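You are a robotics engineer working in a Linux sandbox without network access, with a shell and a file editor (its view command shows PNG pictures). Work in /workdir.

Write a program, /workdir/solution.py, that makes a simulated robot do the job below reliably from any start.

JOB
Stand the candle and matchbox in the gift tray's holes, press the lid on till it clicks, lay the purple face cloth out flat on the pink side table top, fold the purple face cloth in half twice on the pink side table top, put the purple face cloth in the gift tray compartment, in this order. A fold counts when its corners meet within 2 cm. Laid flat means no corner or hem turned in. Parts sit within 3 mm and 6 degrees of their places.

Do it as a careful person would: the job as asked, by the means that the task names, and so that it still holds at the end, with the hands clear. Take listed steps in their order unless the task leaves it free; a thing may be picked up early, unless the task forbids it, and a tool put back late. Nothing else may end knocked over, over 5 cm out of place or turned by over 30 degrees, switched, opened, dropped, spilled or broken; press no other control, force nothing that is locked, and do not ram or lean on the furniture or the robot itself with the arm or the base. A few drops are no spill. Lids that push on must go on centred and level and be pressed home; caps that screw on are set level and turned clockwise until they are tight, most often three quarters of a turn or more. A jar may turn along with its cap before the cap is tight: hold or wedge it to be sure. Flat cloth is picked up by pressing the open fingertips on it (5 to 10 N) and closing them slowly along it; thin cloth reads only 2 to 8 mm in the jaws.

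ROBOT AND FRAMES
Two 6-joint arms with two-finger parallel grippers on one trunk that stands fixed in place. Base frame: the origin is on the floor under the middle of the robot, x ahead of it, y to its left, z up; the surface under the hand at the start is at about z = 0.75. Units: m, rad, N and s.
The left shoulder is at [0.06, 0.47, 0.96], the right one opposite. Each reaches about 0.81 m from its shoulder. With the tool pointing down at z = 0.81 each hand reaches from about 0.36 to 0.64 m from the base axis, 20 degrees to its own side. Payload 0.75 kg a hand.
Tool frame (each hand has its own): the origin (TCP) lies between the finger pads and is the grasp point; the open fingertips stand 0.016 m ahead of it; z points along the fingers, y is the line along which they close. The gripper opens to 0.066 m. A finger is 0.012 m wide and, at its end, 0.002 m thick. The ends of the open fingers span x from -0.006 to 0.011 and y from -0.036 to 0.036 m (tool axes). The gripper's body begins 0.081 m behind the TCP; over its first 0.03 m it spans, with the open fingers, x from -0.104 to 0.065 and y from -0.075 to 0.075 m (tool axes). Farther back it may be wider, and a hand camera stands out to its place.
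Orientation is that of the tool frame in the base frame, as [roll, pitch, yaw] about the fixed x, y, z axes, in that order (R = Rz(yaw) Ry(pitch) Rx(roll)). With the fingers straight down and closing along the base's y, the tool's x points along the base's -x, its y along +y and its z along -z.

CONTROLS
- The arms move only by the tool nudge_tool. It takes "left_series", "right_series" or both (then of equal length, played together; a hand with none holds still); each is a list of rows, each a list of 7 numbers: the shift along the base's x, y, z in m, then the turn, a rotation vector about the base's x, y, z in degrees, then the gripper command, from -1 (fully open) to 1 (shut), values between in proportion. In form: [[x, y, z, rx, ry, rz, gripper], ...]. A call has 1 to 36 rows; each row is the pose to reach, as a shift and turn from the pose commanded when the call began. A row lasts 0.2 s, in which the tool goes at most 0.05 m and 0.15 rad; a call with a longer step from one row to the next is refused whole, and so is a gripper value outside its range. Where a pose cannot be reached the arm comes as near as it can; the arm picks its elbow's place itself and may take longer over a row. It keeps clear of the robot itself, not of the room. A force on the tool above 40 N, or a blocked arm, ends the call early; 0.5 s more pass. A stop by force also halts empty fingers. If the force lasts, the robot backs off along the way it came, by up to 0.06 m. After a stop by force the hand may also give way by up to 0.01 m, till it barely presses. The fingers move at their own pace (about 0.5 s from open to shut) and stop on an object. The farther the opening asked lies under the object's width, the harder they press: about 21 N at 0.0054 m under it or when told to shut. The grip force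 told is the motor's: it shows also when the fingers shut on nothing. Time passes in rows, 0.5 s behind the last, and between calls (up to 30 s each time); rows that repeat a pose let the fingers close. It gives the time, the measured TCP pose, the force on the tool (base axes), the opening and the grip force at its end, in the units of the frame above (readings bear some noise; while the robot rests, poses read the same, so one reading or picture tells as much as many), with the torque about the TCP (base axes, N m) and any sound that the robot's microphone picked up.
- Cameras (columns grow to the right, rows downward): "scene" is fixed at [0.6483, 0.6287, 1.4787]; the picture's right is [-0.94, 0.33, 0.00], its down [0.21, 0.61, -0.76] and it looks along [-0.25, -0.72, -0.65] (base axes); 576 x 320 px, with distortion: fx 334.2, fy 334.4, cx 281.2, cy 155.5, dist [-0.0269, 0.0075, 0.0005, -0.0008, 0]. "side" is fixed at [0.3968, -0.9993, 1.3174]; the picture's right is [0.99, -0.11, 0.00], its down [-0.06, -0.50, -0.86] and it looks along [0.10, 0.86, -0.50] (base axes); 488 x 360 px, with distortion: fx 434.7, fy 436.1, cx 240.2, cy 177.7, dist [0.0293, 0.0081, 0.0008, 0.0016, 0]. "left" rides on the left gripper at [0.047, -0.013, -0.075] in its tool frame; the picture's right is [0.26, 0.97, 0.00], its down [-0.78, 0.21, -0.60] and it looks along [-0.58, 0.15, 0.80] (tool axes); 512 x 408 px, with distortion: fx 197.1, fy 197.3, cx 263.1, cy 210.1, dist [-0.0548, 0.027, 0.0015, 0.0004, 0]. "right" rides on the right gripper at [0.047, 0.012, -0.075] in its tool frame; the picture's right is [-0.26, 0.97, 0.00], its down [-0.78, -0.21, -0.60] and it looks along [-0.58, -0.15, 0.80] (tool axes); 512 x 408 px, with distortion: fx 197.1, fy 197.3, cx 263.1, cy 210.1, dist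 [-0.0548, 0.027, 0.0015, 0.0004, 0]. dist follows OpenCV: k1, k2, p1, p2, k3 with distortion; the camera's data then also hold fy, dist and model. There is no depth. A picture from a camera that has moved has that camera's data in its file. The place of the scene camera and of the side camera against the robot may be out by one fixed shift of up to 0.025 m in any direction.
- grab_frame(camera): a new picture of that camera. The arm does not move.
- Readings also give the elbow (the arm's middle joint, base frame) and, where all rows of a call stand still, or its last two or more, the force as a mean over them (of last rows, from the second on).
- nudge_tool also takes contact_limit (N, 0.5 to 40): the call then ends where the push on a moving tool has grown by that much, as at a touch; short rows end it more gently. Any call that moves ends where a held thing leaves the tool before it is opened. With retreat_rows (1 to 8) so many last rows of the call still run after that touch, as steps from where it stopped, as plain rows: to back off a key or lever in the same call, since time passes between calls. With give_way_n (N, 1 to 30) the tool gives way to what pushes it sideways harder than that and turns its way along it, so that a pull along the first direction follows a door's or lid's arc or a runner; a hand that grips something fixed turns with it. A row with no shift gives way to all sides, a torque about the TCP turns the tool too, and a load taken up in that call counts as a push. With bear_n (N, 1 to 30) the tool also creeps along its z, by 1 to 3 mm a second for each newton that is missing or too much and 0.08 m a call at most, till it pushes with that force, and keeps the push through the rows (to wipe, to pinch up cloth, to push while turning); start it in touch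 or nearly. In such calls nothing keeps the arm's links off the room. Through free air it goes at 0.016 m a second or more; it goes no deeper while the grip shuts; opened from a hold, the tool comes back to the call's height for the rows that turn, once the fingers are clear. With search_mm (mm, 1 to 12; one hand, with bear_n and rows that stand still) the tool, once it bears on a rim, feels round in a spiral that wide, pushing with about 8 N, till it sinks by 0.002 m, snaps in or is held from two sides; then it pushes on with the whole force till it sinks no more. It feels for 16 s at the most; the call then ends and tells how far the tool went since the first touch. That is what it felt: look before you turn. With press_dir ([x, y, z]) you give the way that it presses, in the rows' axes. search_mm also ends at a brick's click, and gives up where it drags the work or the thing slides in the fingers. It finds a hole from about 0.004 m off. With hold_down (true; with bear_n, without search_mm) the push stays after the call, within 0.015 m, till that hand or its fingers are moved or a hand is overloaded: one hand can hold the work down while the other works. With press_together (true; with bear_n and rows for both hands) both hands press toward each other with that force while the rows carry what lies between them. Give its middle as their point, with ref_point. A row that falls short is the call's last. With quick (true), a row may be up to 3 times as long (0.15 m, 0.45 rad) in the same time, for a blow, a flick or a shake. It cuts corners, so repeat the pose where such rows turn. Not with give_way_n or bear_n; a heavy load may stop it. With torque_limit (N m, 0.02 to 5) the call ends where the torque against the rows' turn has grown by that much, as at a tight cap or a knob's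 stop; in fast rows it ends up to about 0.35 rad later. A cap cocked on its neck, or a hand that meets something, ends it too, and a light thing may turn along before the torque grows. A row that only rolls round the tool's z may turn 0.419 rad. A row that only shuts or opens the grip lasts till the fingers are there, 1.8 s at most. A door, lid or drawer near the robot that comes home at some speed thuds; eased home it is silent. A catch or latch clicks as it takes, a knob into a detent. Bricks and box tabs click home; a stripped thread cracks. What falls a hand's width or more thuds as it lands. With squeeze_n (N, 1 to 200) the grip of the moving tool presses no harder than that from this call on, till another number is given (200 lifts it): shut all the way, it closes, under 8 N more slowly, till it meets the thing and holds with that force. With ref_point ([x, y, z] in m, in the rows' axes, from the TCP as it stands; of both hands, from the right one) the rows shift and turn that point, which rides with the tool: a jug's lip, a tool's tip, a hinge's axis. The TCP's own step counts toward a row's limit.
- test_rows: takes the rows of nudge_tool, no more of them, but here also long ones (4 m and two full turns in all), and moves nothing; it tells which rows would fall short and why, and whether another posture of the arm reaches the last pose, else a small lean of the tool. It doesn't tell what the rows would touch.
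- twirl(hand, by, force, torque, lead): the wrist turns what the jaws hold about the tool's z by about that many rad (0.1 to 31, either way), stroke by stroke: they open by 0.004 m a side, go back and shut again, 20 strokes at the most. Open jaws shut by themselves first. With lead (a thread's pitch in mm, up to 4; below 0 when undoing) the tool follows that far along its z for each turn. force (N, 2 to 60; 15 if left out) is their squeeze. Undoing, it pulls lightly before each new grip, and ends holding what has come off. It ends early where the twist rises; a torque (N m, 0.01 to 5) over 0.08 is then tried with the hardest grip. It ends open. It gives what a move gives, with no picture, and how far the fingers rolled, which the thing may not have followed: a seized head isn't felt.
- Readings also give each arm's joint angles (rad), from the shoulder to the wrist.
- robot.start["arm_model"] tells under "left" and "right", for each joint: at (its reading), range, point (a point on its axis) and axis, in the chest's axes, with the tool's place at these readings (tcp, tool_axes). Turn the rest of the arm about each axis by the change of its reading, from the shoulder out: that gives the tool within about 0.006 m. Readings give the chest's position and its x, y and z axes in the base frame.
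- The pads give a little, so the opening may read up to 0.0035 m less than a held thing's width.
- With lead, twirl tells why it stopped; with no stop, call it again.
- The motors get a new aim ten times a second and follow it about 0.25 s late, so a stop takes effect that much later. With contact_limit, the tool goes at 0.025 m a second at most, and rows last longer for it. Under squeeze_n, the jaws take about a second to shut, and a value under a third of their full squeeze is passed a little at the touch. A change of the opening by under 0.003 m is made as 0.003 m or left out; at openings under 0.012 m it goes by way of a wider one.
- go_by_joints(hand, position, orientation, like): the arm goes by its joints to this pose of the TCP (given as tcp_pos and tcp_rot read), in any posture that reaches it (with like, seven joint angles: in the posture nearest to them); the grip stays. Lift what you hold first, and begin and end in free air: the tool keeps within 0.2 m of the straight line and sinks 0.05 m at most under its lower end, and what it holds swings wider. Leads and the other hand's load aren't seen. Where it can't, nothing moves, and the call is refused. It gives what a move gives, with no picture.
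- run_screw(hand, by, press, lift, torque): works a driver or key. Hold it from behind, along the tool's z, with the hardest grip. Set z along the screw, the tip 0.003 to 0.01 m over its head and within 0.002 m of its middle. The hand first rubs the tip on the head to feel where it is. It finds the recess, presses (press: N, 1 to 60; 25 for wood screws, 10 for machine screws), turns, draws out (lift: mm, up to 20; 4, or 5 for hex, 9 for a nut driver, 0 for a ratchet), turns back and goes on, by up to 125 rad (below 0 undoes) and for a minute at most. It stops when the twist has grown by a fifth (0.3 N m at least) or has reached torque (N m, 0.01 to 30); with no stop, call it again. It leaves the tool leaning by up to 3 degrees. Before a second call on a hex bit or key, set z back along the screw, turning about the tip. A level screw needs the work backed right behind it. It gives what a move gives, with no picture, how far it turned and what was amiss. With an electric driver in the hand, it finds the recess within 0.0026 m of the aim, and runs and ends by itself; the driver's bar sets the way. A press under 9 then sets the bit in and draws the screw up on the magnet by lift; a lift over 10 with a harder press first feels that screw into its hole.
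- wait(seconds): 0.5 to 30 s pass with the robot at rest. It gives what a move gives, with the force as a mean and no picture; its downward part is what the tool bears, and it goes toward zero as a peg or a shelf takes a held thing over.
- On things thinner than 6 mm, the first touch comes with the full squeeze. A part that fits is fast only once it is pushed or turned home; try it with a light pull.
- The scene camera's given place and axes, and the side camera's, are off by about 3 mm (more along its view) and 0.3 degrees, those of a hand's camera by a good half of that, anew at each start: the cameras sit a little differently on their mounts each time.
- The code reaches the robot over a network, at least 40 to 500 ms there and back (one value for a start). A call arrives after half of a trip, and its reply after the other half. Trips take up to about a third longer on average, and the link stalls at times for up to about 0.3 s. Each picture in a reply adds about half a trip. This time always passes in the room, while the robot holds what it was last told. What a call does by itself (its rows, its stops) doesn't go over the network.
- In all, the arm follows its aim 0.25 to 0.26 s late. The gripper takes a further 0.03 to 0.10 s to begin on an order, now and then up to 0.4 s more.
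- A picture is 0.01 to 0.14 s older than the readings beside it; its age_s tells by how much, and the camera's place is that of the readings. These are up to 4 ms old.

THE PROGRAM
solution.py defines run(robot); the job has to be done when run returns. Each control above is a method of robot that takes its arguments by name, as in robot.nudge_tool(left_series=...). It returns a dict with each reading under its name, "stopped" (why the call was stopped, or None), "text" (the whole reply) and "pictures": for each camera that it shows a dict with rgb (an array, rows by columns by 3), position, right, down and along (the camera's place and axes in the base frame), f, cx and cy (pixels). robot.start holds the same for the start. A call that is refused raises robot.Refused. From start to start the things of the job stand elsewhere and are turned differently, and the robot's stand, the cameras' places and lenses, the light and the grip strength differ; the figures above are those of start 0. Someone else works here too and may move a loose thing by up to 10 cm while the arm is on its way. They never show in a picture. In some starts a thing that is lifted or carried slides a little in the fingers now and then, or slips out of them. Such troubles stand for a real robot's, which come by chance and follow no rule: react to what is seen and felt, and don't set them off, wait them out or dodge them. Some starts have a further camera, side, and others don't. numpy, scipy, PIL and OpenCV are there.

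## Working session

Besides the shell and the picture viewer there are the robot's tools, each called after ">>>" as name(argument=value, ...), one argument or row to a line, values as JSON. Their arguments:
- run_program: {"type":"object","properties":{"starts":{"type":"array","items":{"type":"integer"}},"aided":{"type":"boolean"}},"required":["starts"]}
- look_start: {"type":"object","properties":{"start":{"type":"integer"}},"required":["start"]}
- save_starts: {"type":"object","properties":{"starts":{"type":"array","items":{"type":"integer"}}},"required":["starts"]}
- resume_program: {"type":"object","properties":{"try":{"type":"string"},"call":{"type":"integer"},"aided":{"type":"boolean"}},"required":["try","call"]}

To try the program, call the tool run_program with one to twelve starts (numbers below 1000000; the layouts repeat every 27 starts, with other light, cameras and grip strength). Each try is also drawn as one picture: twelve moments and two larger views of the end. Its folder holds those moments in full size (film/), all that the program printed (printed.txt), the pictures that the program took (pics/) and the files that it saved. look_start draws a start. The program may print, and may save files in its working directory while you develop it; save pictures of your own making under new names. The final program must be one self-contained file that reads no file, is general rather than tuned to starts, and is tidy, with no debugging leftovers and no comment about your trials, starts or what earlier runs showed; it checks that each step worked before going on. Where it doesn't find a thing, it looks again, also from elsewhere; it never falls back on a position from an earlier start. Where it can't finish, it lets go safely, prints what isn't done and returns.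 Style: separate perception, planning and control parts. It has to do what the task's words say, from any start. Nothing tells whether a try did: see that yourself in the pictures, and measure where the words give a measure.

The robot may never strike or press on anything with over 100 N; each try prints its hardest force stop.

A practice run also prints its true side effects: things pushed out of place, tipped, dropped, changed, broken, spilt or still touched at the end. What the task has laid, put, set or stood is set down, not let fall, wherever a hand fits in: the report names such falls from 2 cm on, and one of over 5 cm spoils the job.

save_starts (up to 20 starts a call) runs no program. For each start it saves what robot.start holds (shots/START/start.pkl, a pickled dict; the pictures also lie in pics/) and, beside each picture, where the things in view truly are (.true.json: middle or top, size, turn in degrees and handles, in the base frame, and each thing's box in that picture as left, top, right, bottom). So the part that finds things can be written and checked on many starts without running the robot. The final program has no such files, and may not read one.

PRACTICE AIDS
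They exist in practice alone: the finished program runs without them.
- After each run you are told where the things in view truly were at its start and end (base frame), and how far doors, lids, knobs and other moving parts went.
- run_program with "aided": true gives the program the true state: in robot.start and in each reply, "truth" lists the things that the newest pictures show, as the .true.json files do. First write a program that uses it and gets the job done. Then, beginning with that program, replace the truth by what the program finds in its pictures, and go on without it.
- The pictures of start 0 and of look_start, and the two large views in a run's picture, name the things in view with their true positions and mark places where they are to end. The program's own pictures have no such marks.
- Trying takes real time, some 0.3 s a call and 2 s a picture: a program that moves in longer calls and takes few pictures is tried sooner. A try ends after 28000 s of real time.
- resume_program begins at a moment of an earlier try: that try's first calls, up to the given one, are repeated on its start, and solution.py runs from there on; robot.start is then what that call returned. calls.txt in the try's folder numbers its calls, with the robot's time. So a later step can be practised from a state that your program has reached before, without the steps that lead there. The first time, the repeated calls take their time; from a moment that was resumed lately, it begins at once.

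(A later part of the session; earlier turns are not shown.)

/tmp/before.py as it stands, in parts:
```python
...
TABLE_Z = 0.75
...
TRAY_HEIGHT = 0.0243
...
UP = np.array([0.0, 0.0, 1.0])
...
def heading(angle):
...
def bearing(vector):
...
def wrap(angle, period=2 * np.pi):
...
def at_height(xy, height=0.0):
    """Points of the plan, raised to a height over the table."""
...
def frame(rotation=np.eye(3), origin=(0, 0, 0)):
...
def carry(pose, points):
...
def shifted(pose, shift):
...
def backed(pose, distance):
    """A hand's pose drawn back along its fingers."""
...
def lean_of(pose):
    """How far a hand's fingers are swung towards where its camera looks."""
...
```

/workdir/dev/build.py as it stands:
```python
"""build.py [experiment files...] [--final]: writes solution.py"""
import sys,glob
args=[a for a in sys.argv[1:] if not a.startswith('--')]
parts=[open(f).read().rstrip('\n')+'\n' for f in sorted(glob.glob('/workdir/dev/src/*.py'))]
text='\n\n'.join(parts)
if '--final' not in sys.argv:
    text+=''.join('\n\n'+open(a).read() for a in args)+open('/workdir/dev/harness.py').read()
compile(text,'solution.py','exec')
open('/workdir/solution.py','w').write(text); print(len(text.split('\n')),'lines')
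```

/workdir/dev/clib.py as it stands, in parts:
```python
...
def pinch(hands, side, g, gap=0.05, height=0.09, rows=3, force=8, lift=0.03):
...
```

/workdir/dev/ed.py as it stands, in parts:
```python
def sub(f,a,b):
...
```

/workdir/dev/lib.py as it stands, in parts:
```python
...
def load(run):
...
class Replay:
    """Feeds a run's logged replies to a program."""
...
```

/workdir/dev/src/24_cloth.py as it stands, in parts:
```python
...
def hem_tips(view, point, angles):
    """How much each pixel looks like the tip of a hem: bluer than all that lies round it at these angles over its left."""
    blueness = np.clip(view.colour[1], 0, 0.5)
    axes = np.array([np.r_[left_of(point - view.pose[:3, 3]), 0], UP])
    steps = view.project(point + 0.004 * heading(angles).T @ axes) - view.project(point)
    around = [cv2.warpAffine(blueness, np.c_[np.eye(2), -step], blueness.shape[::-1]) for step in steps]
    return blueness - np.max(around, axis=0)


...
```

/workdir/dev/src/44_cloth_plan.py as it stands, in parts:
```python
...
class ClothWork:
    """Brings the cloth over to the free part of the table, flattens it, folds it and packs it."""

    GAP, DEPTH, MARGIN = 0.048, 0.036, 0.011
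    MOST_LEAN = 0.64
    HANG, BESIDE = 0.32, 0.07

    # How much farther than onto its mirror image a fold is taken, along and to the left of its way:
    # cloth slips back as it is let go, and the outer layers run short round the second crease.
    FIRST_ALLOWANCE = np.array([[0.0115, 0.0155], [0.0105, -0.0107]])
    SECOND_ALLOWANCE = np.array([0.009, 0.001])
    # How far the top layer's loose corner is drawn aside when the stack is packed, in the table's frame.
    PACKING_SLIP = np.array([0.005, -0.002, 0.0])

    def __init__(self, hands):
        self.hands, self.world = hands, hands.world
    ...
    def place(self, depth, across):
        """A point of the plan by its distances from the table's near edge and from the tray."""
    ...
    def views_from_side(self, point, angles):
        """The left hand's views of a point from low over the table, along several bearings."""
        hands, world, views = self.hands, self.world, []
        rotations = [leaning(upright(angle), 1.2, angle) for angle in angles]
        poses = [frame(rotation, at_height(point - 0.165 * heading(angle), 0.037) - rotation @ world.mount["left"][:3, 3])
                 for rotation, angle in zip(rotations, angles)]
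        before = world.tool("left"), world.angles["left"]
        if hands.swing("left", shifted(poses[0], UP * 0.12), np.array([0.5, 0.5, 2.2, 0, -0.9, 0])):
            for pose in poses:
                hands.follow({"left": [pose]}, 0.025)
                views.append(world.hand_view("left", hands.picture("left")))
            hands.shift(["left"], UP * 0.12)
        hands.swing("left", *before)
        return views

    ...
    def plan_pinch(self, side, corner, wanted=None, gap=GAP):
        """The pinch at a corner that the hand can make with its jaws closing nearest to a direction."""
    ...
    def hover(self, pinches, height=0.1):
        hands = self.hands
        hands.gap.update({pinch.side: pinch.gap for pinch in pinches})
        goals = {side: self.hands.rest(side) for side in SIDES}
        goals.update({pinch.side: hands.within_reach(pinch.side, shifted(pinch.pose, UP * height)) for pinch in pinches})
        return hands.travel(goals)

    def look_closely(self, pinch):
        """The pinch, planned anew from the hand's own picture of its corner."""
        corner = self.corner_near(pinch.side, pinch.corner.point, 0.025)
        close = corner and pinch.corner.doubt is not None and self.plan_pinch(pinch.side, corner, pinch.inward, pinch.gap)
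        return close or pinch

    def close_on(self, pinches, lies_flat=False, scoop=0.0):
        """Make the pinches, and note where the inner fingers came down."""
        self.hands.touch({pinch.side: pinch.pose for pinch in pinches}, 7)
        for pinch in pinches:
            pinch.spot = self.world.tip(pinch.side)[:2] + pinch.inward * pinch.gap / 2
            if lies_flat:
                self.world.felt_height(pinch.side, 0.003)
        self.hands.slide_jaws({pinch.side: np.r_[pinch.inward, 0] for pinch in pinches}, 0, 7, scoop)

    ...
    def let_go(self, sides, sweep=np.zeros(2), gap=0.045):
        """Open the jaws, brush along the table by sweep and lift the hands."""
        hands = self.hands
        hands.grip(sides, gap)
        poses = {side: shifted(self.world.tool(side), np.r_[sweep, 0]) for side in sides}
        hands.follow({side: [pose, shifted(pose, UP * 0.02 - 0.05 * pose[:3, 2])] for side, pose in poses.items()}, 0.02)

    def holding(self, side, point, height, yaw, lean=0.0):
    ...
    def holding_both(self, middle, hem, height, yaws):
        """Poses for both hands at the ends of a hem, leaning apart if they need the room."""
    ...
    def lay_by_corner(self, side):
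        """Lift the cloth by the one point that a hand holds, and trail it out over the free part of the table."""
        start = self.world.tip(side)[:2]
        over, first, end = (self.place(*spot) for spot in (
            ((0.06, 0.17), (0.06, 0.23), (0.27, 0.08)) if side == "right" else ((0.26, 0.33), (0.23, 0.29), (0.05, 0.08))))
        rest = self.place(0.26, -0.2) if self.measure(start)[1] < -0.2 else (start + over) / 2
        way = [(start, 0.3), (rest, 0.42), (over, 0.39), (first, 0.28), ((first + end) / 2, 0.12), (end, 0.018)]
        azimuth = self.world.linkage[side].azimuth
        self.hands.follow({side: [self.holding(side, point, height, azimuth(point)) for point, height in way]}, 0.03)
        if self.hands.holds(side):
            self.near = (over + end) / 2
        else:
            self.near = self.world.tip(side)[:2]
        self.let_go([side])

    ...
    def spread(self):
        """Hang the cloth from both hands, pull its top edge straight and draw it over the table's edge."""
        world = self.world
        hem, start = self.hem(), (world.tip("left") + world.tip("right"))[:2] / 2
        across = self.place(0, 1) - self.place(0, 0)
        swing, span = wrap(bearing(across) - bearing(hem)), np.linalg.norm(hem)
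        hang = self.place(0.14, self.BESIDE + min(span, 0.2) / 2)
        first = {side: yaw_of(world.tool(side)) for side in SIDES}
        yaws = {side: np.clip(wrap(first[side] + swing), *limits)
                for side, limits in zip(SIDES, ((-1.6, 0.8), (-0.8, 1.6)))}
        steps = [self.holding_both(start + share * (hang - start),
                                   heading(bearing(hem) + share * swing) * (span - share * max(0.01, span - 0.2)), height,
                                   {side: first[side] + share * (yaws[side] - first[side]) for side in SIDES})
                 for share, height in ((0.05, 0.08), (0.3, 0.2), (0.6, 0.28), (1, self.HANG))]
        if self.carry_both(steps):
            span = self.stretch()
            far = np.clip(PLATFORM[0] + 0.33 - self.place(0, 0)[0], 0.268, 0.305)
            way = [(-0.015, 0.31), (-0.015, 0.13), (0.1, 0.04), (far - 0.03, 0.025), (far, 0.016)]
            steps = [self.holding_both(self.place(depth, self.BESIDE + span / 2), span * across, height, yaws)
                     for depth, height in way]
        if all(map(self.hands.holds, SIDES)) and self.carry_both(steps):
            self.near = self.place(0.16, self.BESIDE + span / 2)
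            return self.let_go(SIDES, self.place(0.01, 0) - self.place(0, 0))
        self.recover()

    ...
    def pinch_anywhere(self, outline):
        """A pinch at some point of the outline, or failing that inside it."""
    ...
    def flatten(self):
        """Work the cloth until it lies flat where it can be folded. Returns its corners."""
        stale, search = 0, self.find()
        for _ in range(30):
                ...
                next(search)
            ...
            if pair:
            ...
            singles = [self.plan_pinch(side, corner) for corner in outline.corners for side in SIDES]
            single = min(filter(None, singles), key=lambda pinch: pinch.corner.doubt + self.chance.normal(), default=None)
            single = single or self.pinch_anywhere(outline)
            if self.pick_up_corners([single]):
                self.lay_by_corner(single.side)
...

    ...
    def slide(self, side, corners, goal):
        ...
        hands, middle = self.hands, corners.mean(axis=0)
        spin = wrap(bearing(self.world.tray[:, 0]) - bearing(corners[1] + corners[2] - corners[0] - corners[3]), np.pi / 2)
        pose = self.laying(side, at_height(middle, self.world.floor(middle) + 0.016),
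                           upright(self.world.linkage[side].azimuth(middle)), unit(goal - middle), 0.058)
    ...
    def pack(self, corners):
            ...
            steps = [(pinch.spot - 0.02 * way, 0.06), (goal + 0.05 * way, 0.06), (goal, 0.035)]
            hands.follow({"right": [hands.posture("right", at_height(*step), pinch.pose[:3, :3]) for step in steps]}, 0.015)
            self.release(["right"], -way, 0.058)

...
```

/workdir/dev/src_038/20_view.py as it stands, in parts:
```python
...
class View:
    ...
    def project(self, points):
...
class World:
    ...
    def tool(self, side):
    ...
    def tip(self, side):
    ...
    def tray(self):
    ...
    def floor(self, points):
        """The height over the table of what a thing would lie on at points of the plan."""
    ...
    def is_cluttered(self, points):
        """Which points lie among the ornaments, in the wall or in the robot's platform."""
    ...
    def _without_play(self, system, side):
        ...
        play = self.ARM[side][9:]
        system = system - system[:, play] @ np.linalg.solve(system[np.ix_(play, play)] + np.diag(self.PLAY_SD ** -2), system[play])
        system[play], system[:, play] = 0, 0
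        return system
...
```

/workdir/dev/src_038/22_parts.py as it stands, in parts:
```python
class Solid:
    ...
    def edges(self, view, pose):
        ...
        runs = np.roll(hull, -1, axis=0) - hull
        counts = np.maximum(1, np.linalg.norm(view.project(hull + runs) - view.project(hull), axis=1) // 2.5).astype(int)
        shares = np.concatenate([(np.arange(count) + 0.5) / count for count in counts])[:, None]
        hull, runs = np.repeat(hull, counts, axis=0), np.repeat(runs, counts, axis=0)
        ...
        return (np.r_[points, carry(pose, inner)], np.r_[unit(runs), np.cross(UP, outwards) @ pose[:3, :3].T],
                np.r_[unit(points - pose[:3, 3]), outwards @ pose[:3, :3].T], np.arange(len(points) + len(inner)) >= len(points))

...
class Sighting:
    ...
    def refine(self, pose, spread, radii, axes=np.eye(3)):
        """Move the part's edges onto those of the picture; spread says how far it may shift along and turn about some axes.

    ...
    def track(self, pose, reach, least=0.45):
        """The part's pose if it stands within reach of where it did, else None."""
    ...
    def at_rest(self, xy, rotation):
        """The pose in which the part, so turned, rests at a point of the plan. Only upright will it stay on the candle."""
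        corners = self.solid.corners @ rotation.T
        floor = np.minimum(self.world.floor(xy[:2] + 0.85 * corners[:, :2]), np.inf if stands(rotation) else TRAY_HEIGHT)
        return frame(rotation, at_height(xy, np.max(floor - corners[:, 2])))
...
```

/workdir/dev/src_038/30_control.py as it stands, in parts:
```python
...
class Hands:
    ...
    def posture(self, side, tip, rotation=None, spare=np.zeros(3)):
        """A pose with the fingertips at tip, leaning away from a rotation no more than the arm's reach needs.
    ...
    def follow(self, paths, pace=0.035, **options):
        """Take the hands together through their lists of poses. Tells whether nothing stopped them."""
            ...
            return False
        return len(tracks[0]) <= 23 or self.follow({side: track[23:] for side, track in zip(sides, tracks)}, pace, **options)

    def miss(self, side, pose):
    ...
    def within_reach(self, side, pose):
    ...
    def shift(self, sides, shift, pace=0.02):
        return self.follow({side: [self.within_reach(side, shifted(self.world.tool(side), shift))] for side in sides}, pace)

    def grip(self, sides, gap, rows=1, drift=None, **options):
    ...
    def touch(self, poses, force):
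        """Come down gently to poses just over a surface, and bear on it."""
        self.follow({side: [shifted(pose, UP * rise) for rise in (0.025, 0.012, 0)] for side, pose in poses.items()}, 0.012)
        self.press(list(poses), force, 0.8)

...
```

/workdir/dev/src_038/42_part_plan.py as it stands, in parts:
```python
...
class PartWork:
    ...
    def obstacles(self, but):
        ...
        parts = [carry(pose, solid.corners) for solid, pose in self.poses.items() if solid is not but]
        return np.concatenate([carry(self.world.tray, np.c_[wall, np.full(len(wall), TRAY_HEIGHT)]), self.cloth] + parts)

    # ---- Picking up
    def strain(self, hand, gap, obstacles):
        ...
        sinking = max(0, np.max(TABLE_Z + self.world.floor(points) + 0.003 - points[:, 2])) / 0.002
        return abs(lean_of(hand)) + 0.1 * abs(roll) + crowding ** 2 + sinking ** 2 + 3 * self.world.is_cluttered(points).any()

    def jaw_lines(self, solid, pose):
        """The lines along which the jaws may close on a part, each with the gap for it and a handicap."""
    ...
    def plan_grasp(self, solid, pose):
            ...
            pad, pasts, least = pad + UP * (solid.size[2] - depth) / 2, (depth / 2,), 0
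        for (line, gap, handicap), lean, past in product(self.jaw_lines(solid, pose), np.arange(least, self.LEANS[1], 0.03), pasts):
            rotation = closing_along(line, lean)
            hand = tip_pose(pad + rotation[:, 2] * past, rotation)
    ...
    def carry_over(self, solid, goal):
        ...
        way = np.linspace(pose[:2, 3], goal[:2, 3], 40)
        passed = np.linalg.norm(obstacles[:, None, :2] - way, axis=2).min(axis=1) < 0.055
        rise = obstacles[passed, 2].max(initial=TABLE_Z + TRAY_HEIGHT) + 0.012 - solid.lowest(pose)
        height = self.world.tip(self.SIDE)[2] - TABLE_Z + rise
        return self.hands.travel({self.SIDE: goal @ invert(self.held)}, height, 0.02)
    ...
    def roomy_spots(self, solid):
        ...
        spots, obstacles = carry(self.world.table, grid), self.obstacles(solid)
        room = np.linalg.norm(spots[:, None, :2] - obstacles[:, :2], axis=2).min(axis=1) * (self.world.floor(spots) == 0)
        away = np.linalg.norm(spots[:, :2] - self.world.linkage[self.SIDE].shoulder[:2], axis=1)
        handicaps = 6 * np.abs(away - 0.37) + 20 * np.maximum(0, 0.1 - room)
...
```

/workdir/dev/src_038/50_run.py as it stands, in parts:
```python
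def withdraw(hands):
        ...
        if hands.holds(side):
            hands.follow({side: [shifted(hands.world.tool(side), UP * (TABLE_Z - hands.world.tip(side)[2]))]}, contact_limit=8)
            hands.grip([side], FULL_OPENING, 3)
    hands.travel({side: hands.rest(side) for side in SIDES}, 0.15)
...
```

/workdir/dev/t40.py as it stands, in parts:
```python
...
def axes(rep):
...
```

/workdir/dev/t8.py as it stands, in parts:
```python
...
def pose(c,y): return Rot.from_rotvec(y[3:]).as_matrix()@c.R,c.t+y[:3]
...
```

```bash
cd /workdir; python3 - <<'E'
exec(open('/workdir/dev/ed.py').read())
import re
def brk(f,before,after,indent):
    sub('src/'+f,before+' '+after,before+'\n'+' '*indent+after)
sub('src/20_view.py','''        system = system - system[:, play] @ np.linalg.solve(system[np.ix_(play, play)] + np.diag(self.PLAY_SD ** -2), system[play])
''','''        stiffness = system[np.ix_(play, play)] + np.diag(self.PLAY_SD ** -2)
        system = system - system[:, play] @ np.linalg.solve(stiffness, system[play])
''')
sub('src/22_parts.py','''        counts = np.maximum(1, np.linalg.norm(view.project(hull + runs) - view.project(hull), axis=1) // 2.5).astype(int)
''','''        lengths = np.linalg.norm(view.project(hull + runs) - view.project(hull), axis=1)
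        counts = np.maximum(1, lengths // 2.5).astype(int)
''')
brk('22_parts.py','outwards @ pose[:3, :3].T],','np.arange(len(points) + len(inner))',16)
sub('src/22_parts.py','''Move the part's edges onto those of the picture; spread says how far it may shift along and turn about some axes.''','''Move the part's edges onto the picture's; spread says how far it may shift along and turn about some axes.''')
sub('src/22_parts.py','''The pose in which the part, so turned, rests at a point of the plan. Only upright will it stay on the candle.''','''The pose in which the part, so turned, rests at a point. Only upright will it stay on the candle.''')
brk('22_parts.py','0.85 * corners[:, :2]),','np.inf if stands',27)
sub('src/24_cloth.py','''How much each pixel looks like the tip of a hem: bluer than all that lies round it at these angles over its left.''','''How much each pixel looks like the tip of a hem: bluer than its surroundings at these angles from the left.''')
f='src/30_control.py'
sub(f,'''        return len(tracks[0]) <= 23 or self.follow({side: track[23:] for side, track in zip(sides, tracks)}, pace, **options)
''','''        remaining = {side: track[23:] for side, track in zip(sides, tracks)}
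        return len(tracks[0]) <= 23 or self.follow(remaining, pace, **options)
''')
sub(f,'''        return self.follow({side: [self.within_reach(side, shifted(self.world.tool(side), shift))] for side in sides}, pace)
''','''        paths = {side: [self.within_reach(side, shifted(self.world.tool(side), shift))] for side in sides}
        return self.follow(paths, pace)
''')
sub(f,'''        self.follow({side: [shifted(pose, UP * rise) for rise in (0.025, 0.012, 0)] for side, pose in poses.items()}, 0.012)
''','''        paths = {side: [shifted(pose, UP * rise) for rise in (0.025, 0.012, 0)] for side, pose in poses.items()}
        self.follow(paths, 0.012)
''')
f='src/42_part_plan.py'
sub(f,'''        return np.concatenate([carry(self.world.tray, np.c_[wall, np.full(len(wall), TRAY_HEIGHT)]), self.cloth] + parts)
''','''        rim = carry(self.world.tray, np.c_[wall, np.full(len(wall), TRAY_HEIGHT)])
        return np.concatenate([rim, self.cloth] + parts)
''')
sub(f,'''        return abs(lean_of(hand)) + 0.1 * abs(roll) + crowding ** 2 + sinking ** 2 + 3 * self.world.is_cluttered(points).any()
''','''        in_clutter = self.world.is_cluttered(points).any()
        return abs(lean_of(hand)) + 0.1 * abs(roll) + crowding ** 2 + sinking ** 2 + 3 * in_clutter
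''')
sub(f,'''        for (line, gap, handicap), lean, past in product(self.jaw_lines(solid, pose), np.arange(least, self.LEANS[1], 0.03), pasts):
''','''        leans = np.arange(least, self.LEANS[1], 0.03)
        for (line, gap, handicap), lean, past in product(self.jaw_lines(solid, pose), leans, pasts):
''')
sub(f,'''axis=2).min(axis=1) * (self.world.floor(spots) == 0)
''','''axis=2).min(axis=1)
        room *= self.world.floor(spots) == 0
''')
f='src/44_cloth_plan.py'
sub(f,'''        poses = [frame(rotation, at_height(point - 0.165 * heading(angle), 0.037) - rotation @ world.mount["left"][:3, 3])
                 for rotation, angle in zip(rotations, angles)]
''','''        eyes = [at_height(point - 0.165 * heading(angle), 0.037) for angle in angles]
        poses = [frame(rotation, eye - rotation @ world.mount["left"][:3, 3]) for rotation, eye in zip(rotations, eyes)]
''')
sub(f,'''        goals.update({pinch.side: hands.within_reach(pinch.side, shifted(pinch.pose, UP * height)) for pinch in pinches})
''','''        for pinch in pinches:
            goals[pinch.side] = hands.within_reach(pinch.side, shifted(pinch.pose, UP * height))
''')
sub(f,'''        close = corner and pinch.corner.doubt is not None and self.plan_pinch(pinch.side, corner, pinch.inward, pinch.gap)
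        return close or pinch
''','''        if corner is None or pinch.corner.doubt is None:
            return pinch
        return self.plan_pinch(pinch.side, corner, pinch.inward, pinch.gap) or pinch
''')
sub(f,'''        hands.follow({side: [pose, shifted(pose, UP * 0.02 - 0.05 * pose[:3, 2])] for side, pose in poses.items()}, 0.02)
''','''        hands.follow({side: [pose, shifted(backed(pose, 0.05), UP * 0.02)] for side, pose in poses.items()}, 0.02)
''')
sub(f,'''        over, first, end = (self.place(*spot) for spot in (
            ((0.06, 0.17), (0.06, 0.23), (0.27, 0.08)) if side == "right" else ((0.26, 0.33), (0.23, 0.29), (0.05, 0.08))))
''','''        over, first, end = (self.place(*spot) for spot in self.TRAILS[side])
''')
sub(f,'''    HANG, BESIDE = 0.32, 0.07
''','''    HANG, BESIDE = 0.32, 0.07
    TRAILS = {"right": ((0.06, 0.17), (0.06, 0.23), (0.27, 0.08)), "left": ((0.26, 0.33), (0.23, 0.29), (0.05, 0.08))}
''')
sub(f,'''        steps = [self.holding_both(start + share * (hang - start),
                                   heading(bearing(hem) + share * swing) * (span - share * max(0.01, span - 0.2)), height,
''','''        slack = max(0.01, span - 0.2)
        steps = [self.holding_both(start + share * (hang - start),
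                                   heading(bearing(hem) + share * swing) * (span - share * slack), height,
''')
sub(f,'''            single = min(filter(None, singles), key=lambda pinch: pinch.corner.doubt + self.chance.normal(), default=None)
            single = single or self.pinch_anywhere(outline)
''','''            singles = sorted(filter(None, singles), key=lambda pinch: pinch.corner.doubt + self.chance.normal())
            single = singles[0] if singles else self.pinch_anywhere(outline)
''')
sub(f,'''        spin = wrap(bearing(self.world.tray[:, 0]) - bearing(corners[1] + corners[2] - corners[0] - corners[3]), np.pi / 2)
''','''        lie = bearing(corners[1] + corners[2] - corners[0] - corners[3])
        spin = wrap(bearing(self.world.tray[:, 0]) - lie, np.pi / 2)
''')
sub(f,'''            hands.follow({"right": [hands.posture("right", at_height(*step), pinch.pose[:3, :3]) for step in steps]}, 0.015)
''','''            path = [hands.posture("right", at_height(*step), pinch.pose[:3, :3]) for step in steps]
            hands.follow({"right": path}, 0.015)
''')
sub('src/50_run.py','''            hands.follow({side: [shifted(hands.world.tool(side), UP * (TABLE_Z - hands.world.tip(side)[2]))]}, contact_limit=8)
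''','''            down = shifted(hands.world.tool(side), UP * (TABLE_Z - hands.world.tip(side)[2]))
            hands.follow({side: [down]}, contact_limit=8)
''')
E
awk 'length>120 {print FILENAME":"FNR":"$0}' dev/src/*.py; sed -n 25,36p dev/src/22_parts.py; grep -n "class Replay" -A32 dev/lib.py
```

```text
        hull = self.hull(view, pose)
        runs = np.roll(hull, -1, axis=0) - hull
        lengths = np.linalg.norm(view.project(hull + runs) - view.project(hull), axis=1)
        counts = np.maximum(1, lengths // 2.5).astype(int)
        shares = np.concatenate([(np.arange(count) + 0.5) / count for count in counts])[:, None]
        hull, runs = np.repeat(hull, counts, axis=0), np.repeat(runs, counts, axis=0)
        points = hull + shares * runs
        inner, outwards = self.inner_edges(carry(invert(pose), view.pose[:3, 3]))
        return (np.r_[points, carry(pose, inner)], np.r_[unit(runs), np.cross(UP, outwards) @ pose[:3, :3].T],
                np.r_[unit(points - pose[:3, 3]), outwards @ pose[:3, :3].T],
                np.arange(len(points) + len(inner)) >= len(points))

11:class Replay:
12-    """Feeds a run's logged replies to a program."""
13-    class Refused(Exception): pass
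14-    class End(Exception): pass
15-    def __init__(s,log,hook=None):
16-        s.log=log; s.n=0; s.start=log[0][2]; s.truth={}; s._t(s.start)
17-    def _t(s,r):
18-        for t in r.get('truth',[]) or []: s.truth[t['name']]=t
19-    def __getattr__(s,name):
20-        def call(**kw):
21-            s.n+=1
22-            if s.n>=len(s.log) or s.log[s.n][0]!=name: raise Replay.End(f'{s.n} {name}')
23-            s._t(s.log[s.n][2]); return s.log[s.n][2]
24-        return call
25-def bgr(v,scale=1):
26-    return cv2.resize(np.ascontiguousarray(v.rgb[...,::-1]),None,fx=scale,fy=scale,interpolation=cv2.INTER_CUBIC)
27-def draw(im,uv,col,scale=1,closed=True,dots=False):
28-    P=np.round(((np.asarray(uv)+0.5)*scale-0.5)*16).astype(np.int32)
29-    if dots:
30-        for p in P: cv2.circle(im,tuple(map(int,p)),16,col,-1,cv2.LINE_AA,4)
31-    else: cv2.polylines(im,[P],closed,col,1,cv2.LINE_AA,4)
32-def crop(im,c,r):
33-    c=np.round(c).astype(int); p=cv2.copyMakeBorder(im,r,r,r,r,cv2.BORDER_CONSTANT)
34-    c=np.clip(c,0,[im.shape[1]-1,im.shape[0]-1])
35-    return p[c[1]:c[1]+2*r,c[0]:c[0]+2*r].copy()
36-def plan_image(views,near,reach=0.25,cell=0.001,height=0.004):
37-    """Rectified picture, x up and y to the left; returns it and a function from plan to pixels."""
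38-    span=np.arange(reach,-reach,-cell); X,Y=np.meshgrid(near[0]+span,near[1]+span,indexing='ij')
39-    grid=at_height(np.stack([X,Y],-1),height); im=np.zeros(X.shape+(3,),np.uint8)
40-    for v in views:
41-        uv=v.project(grid).astype(np.float32); seen=sample(v.hidden,uv,outside=1)==0
42-        im[seen]=cv2.remap(np.ascontiguousarray(v.rgb[...,::-1]),uv[...,0],uv[...,1],cv2.INTER_CUBIC)[seen]
43-    return im,lambda p:((np.array(near[:2])+reach-np.asarray(p)[...,:2])/cell)[...,::-1]
```

```bash
cd /workdir; python3 dev/build.py --final; cat > dev/t141.py <<'E'
exec(open('/workdir/dev/lib.py').read()); import multiprocessing as mp
def job(f):
    cv2.setNumThreads(1); log=load(f); out=[]
    for path in ('/tmp/before.py','/workdir/solution.py'):
        g={'__name__':'__main__'}; exec(open(path).read(),g); calls=[]
        class R(Replay):
            def __getattr__(s,name):
                c=Replay.__getattr__(s,name)
                def call(**kw): calls.append((name,np.concatenate([np.ravel(v) for k,v in kw.items() if not isinstance(v,str)] or [[]]))); return c(**kw)
                return call
        try: g['run'](R(log))
        except Replay.End: pass
        out.append(calls)
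    return f[-11:-8],len(log)-1,len(out[0]),len(out[1]),max(np.abs(a[1]-b[1]).max(initial=0) if a[0]==b[0] and a[1].shape==b[1].shape else 9 for a,b in zip(*out))
for r in mp.Pool(2).imap(job,['/workdir/runs/038_start%d/log.pkl'%s for s in (131,135,140,137)]): print(r)
E
python3 dev/t141.py
```

```text
2275 lines
('131', 244, 189, 189, np.float64(0.0))
('135', 833, 266, 266, np.float64(3.877453913503359e-14))
('140', 260, 222, 222, np.float64(5.0910664572967335e-14))
('137', 398, 226, 226, np.float64(3.774758283725532e-14))
```

```bash
cd /workdir; sed -i "s/exec(open(path).read(),g); calls=\[\]/exec(open(path).read(),g); calls=[]; g['ClothWork'].FIRST_ALLOWANCE=np.array([[0.0125, 0.0167], [0.0105, -0.0107]]); g['ClothWork'].SECOND_ALLOWANCE=np.array([0.012, 0.006])/; s/(131,135,140,137)/(131,133,134,140)/" dev/t141.py; python3 dev/t141.py; rm -rf dev/src_039; cp -r dev/src dev/src_039; cp solution.py dev/final_039.py; tail -30 solution.py
```

```text
('131', 244, 224, 224, np.float64(0.0))
('133', 261, 261, 261, np.float64(5.934142066621462e-14))
('134', 266, 266, 266, np.float64(0.0))
('140', 260, 240, 240, np.float64(5.0910664572967335e-14))


def withdraw(hands):
    """Set down whatever is held, and take the hands clear of the work."""
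    for side in SIDES:
        if hands.holds(side):
            down = shifted(hands.world.tool(side), UP * (TABLE_Z - hands.world.tip(side)[2]))
            hands.follow({side: [down]}, contact_limit=8)
            hands.grip([side], FULL_OPENING, 3)
    hands.travel({side: hands.rest(side) for side in SIDES}, 0.15)


def run(robot):
    hands = Hands(robot, World(robot.start))
    parts, cloth = PartWork(hands), ClothWork(hands)
    steps = [("find the tray", lambda: get_bearings(hands)),
             ("look over the table", parts.take_stock),
             ("stand the candle in its hole", lambda: parts.fit(CANDLE)),
             ("stand the matchbox in its slot", lambda: parts.fit(MATCHBOX)),
             ("put the lid on", lambda: parts.fit(LID)),
             ("press the lid home", parts.press_lid),
             ("lay the cloth out and fold it twice", cloth.fold),
             ("put the cloth in the compartment", cloth.stow)]
    for done, (_, step) in enumerate(steps):
        try:
            step()
        except (Unfinished, robot.Refused) as trouble:
            print(f"Stopped: {trouble}. Not done: {'; '.join(name for name, _ in steps[done:])}.")
            break
    withdraw(hands)
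```

>>> run_program(
  starts=[143,144,145,146,147,148,149,150,151,152,153,154],
)

```text
start 143: the program ran to its end; ended at 343 s after 215 calls; force stops 0; side effects: none; picture: runs/039_start143/film.png
truly, at the start (base frame, m): lavender tin candle middle [0.396, -0.38, 0.776], turned -14.0 degrees; teal matchbox middle [0.302, -0.418, 0.768], turned 175.0 degrees; gold tin lid middle [0.561, -0.233, 0.758], turned -83.0 degrees; purple face cloth middle [0.542, -0.493, 0.773], its own corners [[0.547, -0.416, 0.753], [0.497, -0.501, 0.753], [0.57, -0.63, 0.753], [0.622, -0.419, 0.755]], 32% lying open; pink side table top top [0.483, -0.058, 0.75], turned -90.0 degrees; gift tray compartment top [0.362, -0.141, 0.755], turned -90.0 degrees; wooden gift tray middle [0.362, -0.18, 0.762], turned -90.0 degrees; toy frog middle [0.652, 0.053, 0.814], turned -104.0 degrees; toy mouse middle [0.658, 0.104, 0.803], turned -104.0 degrees; toy duck middle [0.66, 0.138, 0.792], turned -98.0 degrees; toy owl middle [0.712, 0.051, 0.846], turned -104.0 degrees; toy crab middle [0.648, 0.176, 0.797], turned -98.0 degrees; toy pig middle [0.711, 0.099, 0.847], turned -104.0 degrees; clear display stand middle [0.684, 0.126, 0.783], turned -90.0 degrees; toy lamb middle [0.648, 0.212, 0.796], turned -98.0 degrees; toy chick middle [0.712, 0.148, 0.847], turned -104.0 degrees
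truly, at the end (base frame, m): lavender tin candle middle [0.403, -0.278, 0.781], turned 1.0 degrees; teal matchbox middle [0.305, -0.277, 0.773], turned -90.0 degrees; gold tin lid middle [0.403, -0.278, 0.802], turned -79.0 degrees; purple face cloth middle [0.358, -0.138, 0.769], its own corners [[0.422, -0.063, 0.764], [0.408, -0.072, 0.764], [0.414, -0.068, 0.759], [0.423, -0.069, 0.781]], 27% lying open; pink side table top top [0.483, -0.058, 0.75], turned -90.0 degrees; gift tray compartment top [0.361, -0.139, 0.755], turned -90.0 degrees; wooden gift tray middle [0.361, -0.178, 0.762], turned -90.0 degrees; small film bag middle [0.444, 0.506, 0.752]; pink table drawer middle [0.377, 0.387, 0.675], slid to 0.0 (shut 0.0, open 0.21); snow globe middle [0.62, 0.475, 0.894], turned -90.0 degrees; steel tweezers middle [0.268, 0.592, 0.754], turned 1.0 degrees; white thread spool middle [0.597, 0.402, 0.778], turned -90.0 degrees; tweezers leaf middle [0.255, 0.6, 0.755], turned to -0.0 degrees (shut 6.0, open 0.0); boxed eraser middle [0.606, 0.356, 0.782], turned -94.0 degrees; clear craft case lid middle [0.631, 0.341, 0.82], turned to -0.0 degrees (shut 0.0, open 170.0); pink bauble middle [0.605, 0.28, 0.785], turned -90.0 degrees
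truly, parts that move: pink table drawer slides from 0 (shut) to 210 (open) mm: 0 at the start, 0 to 0 on the way, 0 at the end; tweezers leaf turns from 6 (shut) to 0 (open) degrees: -0 at the start, -0 to -0 on the way, -0 at the end; clear craft case lid turns from 0 (shut) to 170 (open) degrees: -0 at the start, -0 to -0 on the way, -0 at the end; upper organiser drawer slides from 0 (shut) to 62 (open) mm: 0 at the start, 0 to 0 on the way, 0 at the end; bright pink case lid turns from 0 (shut) to 170 (open) degrees: 0 at the start, 0 to 0 on the way, 0 at the end; pale pink case lid turns from 0 (shut) to 170 (open) degrees: 0 at the start, 0 to 0 on the way, 0 at the end

start 144: the program ran to its end; ended at 1220 s after 609 calls; force stops 0; side effects: none; picture: runs/039_start144/film.png
truly, at the start (base frame, m): lavender tin candle middle [0.572, -0.156, 0.776], turned -130.0 degrees; teal matchbox middle [0.58, -0.246, 0.768], turned -173.0 degrees; gold tin lid middle [0.628, -0.32, 0.758], turned -125.0 degrees; purple face cloth middle [0.522, -0.507, 0.772], its own corners [[0.511, -0.437, 0.754], [0.475, -0.531, 0.753], [0.571, -0.641, 0.753], [0.578, -0.413, 0.754]], 33% lying open; pink side table top top [0.533, -0.058, 0.75], turned -90.0 degrees; gift tray compartment top [0.412, -0.141, 0.755], turned -90.0 degrees; wooden gift tray middle [0.412, -0.18, 0.762], turned -90.0 degrees; toy frog middle [0.702, 0.053, 0.814], turned -104.0 degrees
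truly, at the end (base frame, m): lavender tin candle middle [0.453, -0.279, 0.781], turned -135.0 degrees; teal matchbox middle [0.355, -0.278, 0.773], turned -91.0 degrees; gold tin lid middle [0.453, -0.278, 0.803], turned -113.0 degrees; purple face cloth middle [0.412, -0.141, 0.768], its own corners [[0.478, -0.066, 0.765], [0.475, -0.075, 0.774], [0.475, -0.079, 0.758], [0.474, -0.078, 0.763]], 27% lying open; pink side table top top [0.533, -0.058, 0.75], turned -90.0 degrees; gift tray compartment top [0.412, -0.141, 0.755], turned -90.0 degrees; wooden gift tray middle [0.412, -0.18, 0.762], turned -90.0 degrees; small film bag middle [0.493, 0.506, 0.752]; pink table drawer middle [0.427, 0.387, 0.675], slid to 0.0 (shut 0.0, open 0.21); steel tweezers middle [0.318, 0.592, 0.754], turned 1.0 degrees; snow globe middle [0.669, 0.475, 0.894], turned -90.0 degrees; tweezers leaf middle [0.305, 0.601, 0.755], turned to -0.0 degrees (shut 6.0, open 0.0); white thread spool middle [0.646, 0.402, 0.778], turned -90.0 degrees; boxed eraser middle [0.656, 0.356, 0.782], turned -94.0 degrees; clear craft case lid middle [0.681, 0.341, 0.82], turned to -0.0 degrees (shut 0.0, open 170.0); pink bauble middle [0.655, 0.28, 0.785], turned -90.0 degrees
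truly, parts that move: pink table drawer slides from 0 (shut) to 210 (open) mm: 0 at the start, 0 to 0 on the way, 0 at the end; tweezers leaf turns from 6 (shut) to 0 (open) degrees: -0 at the start, -0 to -0 on the way, -0 at the end; clear craft case lid turns from 0 (shut) to 170 (open) degrees: -0 at the start, -0 to -0 on the way, -0 at the end; upper organiser drawer slides from 0 (shut) to 62 (open) mm: 0 at the start, 0 to 0 on the way, 0 at the end; bright pink case lid turns from 0 (shut) to 170 (open) degrees: 0 at the start, 0 to 0 on the way, 0 at the end; pale pink case lid turns from 0 (shut) to 170 (open) degrees: 0 at the start, 0 to 0 on the way, 0 at the end; lower organiser drawer slides from 0 (shut) to 62 (open) mm: 0 at the start, 0 to 0 on the way, 0 at the end

start 145: the program ran to its end; ended at 1366 s after 700 calls; force stops 0; side effects: none; picture: runs/039_start145/film.png
truly, at the start (base frame, m): lavender tin candle middle [0.572, -0.059, 0.776], turned -2.0 degrees; teal matchbox middle [0.33, -0.413, 0.768], turned -153.0 degrees; gold tin lid middle [0.536, -0.3, 0.758], turned 99.0 degrees; purple face cloth middle [0.452, -0.496, 0.772], its own corners [[0.476, -0.423, 0.756], [0.398, -0.486, 0.753], [0.435, -0.637, 0.753], [0.548, -0.442, 0.755]], 33% lying open; pink side table top top [0.483, -0.058, 0.75], turned -90.0 degrees; gift tray compartment top [0.362, -0.141, 0.755], turned -90.0 degrees; pink glass bead middle [0.394, 0.567, 0.757], turned -50.0 degrees; green glass bead middle [0.413, 0.587, 0.756], turned -10.0 degrees; purple glass bead middle [0.428, 0.574, 0.756], turned 50.0 degrees; yellow glass bead middle [0.425, 0.609, 0.756], turned -70.0 degrees; green resin bow middle [0.394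, 0.593, 0.752], turned -110.0 degrees; cream glass bead middle [0.44, 0.604, 0.755], turned 30.0 degrees; green paint tube cap middle [0.607, 0.579, 0.911], turned 178.0 degrees; brown resin bow middle [0.408, 0.61, 0.752], turned -15.0 degrees; grey glass bead middle [0.424, 0.626, 0.756], turned -90.0 degrees; black resin bow middle [0.445, 0.586, 0.752], turned 10.0 degrees
truly, at the end (base frame, m): lavender tin candle middle [0.401, -0.279, 0.781], turned -11.0 degrees; teal matchbox middle [0.303, -0.279, 0.773], turned -90.0 degrees; gold tin lid middle [0.401, -0.279, 0.802], turned 109.0 degrees; purple face cloth middle [0.41, 0.144, 0.754], its own corners [[0.269, 0.273, 0.754], [0.542, 0.277, 0.753], [0.547, 0.01, 0.756], [0.3, 0.107, 0.763]], 89% lying open; pink side table top top [0.483, -0.058, 0.75], turned -90.0 degrees; gift tray compartment top [0.359, -0.141, 0.755], turned -90.0 degrees; wooden gift tray middle [0.359, -0.18, 0.762], turned -90.0 degrees; small film bag middle [0.443, 0.506, 0.752]; snow globe middle [0.619, 0.475, 0.894], turned -90.0 degrees; steel tweezers middle [0.268, 0.592, 0.754], turned 1.0 degrees; boxed eraser middle [0.606, 0.356, 0.782], turned -94.0 degrees; clear craft case lid middle [0.631, 0.341, 0.82], turned to -0.0 degrees (shut 0.0, open 170.0); pink bauble middle [0.605, 0.28, 0.785], turned -90.0 degrees; upper organiser drawer middle [0.616, 0.477, 0.816], slid to 0.0 (shut 0.0, open 0.062); clear craft case middle [0.644, 0.341, 0.82], turned -90.0 degrees; pale pink case lid middle [0.668, 0.382, 0.842], turned to 0.0 degrees (shut 0.0, open 170.0)
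truly, parts that move: clear craft case lid turns from 0 (shut) to 170 (open) degrees: -0 at the start, -0 to -0 on the way, -0 at the end; upper organiser drawer slides from 0 (shut) to 62 (open) mm: 0 at the start, 0 to 0 on the way, 0 at the end; pale pink case lid turns from 0 (shut) to 170 (open) degrees: 0 at the start, 0 to 0 on the way, 0 at the end; bright pink case lid turns from 0 (shut) to 170 (open) degrees: 0 at the start, 0 to 0 on the way, 0 at the end; tweezers leaf turns from 6 (shut) to 0 (open) degrees: -0 at the start, -0 to -0 on the way, -0 at the end; pink table drawer slides from 0 (shut) to 210 (open) mm: 0 at the start, 0 to 0 on the way, 0 at the end; lower organiser drawer slides from 0 (shut) to 62 (open) mm: 0 at the start, 0 to 0 on the way, 0 at the end
Stopped: the cloth does not lie flat. Not done: lay the cloth out and fold it twice; put the cloth in the compartment.

start 146: the program ran to its end; ended at 568 s after 355 calls; force stops 0; side effects: none; picture: runs/039_start146/film.png
truly, at the start (base frame, m): lavender tin candle middle [0.619, -0.122, 0.776], turned 81.0 degrees; teal matchbox middle [0.317, -0.469, 0.768], turned -46.0 degrees; gold tin lid middle [0.604, -0.251, 0.758], turned -112.0 degrees; purple face cloth middle [0.502, -0.498, 0.771], its own corners [[0.516, -0.423, 0.755], [0.446, -0.495, 0.753], [0.494, -0.639, 0.753], [0.592, -0.428, 0.754]], 34% lying open; pink side table top top [0.483, -0.058, 0.75], turned -90.0 degrees; gift tray compartment top [0.362, -0.141, 0.755], turned -90.0 degrees; pink glass bead middle [0.394, 0.567, 0.757], turned -50.0 degrees; green glass bead middle [0.413, 0.587, 0.756], turned -10.0 degrees; purple glass bead middle [0.428, 0.574, 0.756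], turned 50.0 degrees; yellow glass bead middle [0.425, 0.609, 0.756], turned -70.0 degrees; green resin bow middle [0.394, 0.593, 0.752], turned -110.0 degrees; cream glass bead middle [0.44, 0.604, 0.755], turned 30.0 degrees; brown resin bow middle [0.408, 0.61, 0.752], turned -15.0 degrees; grey glass bead middle [0.424, 0.626, 0.756], turned -90.0 degrees; black resin bow middle [0.445, 0.586, 0.752], turned 10.0 degrees; cream glass bead middle [0.406, 0.629, 0.755], turned 10.0 degrees
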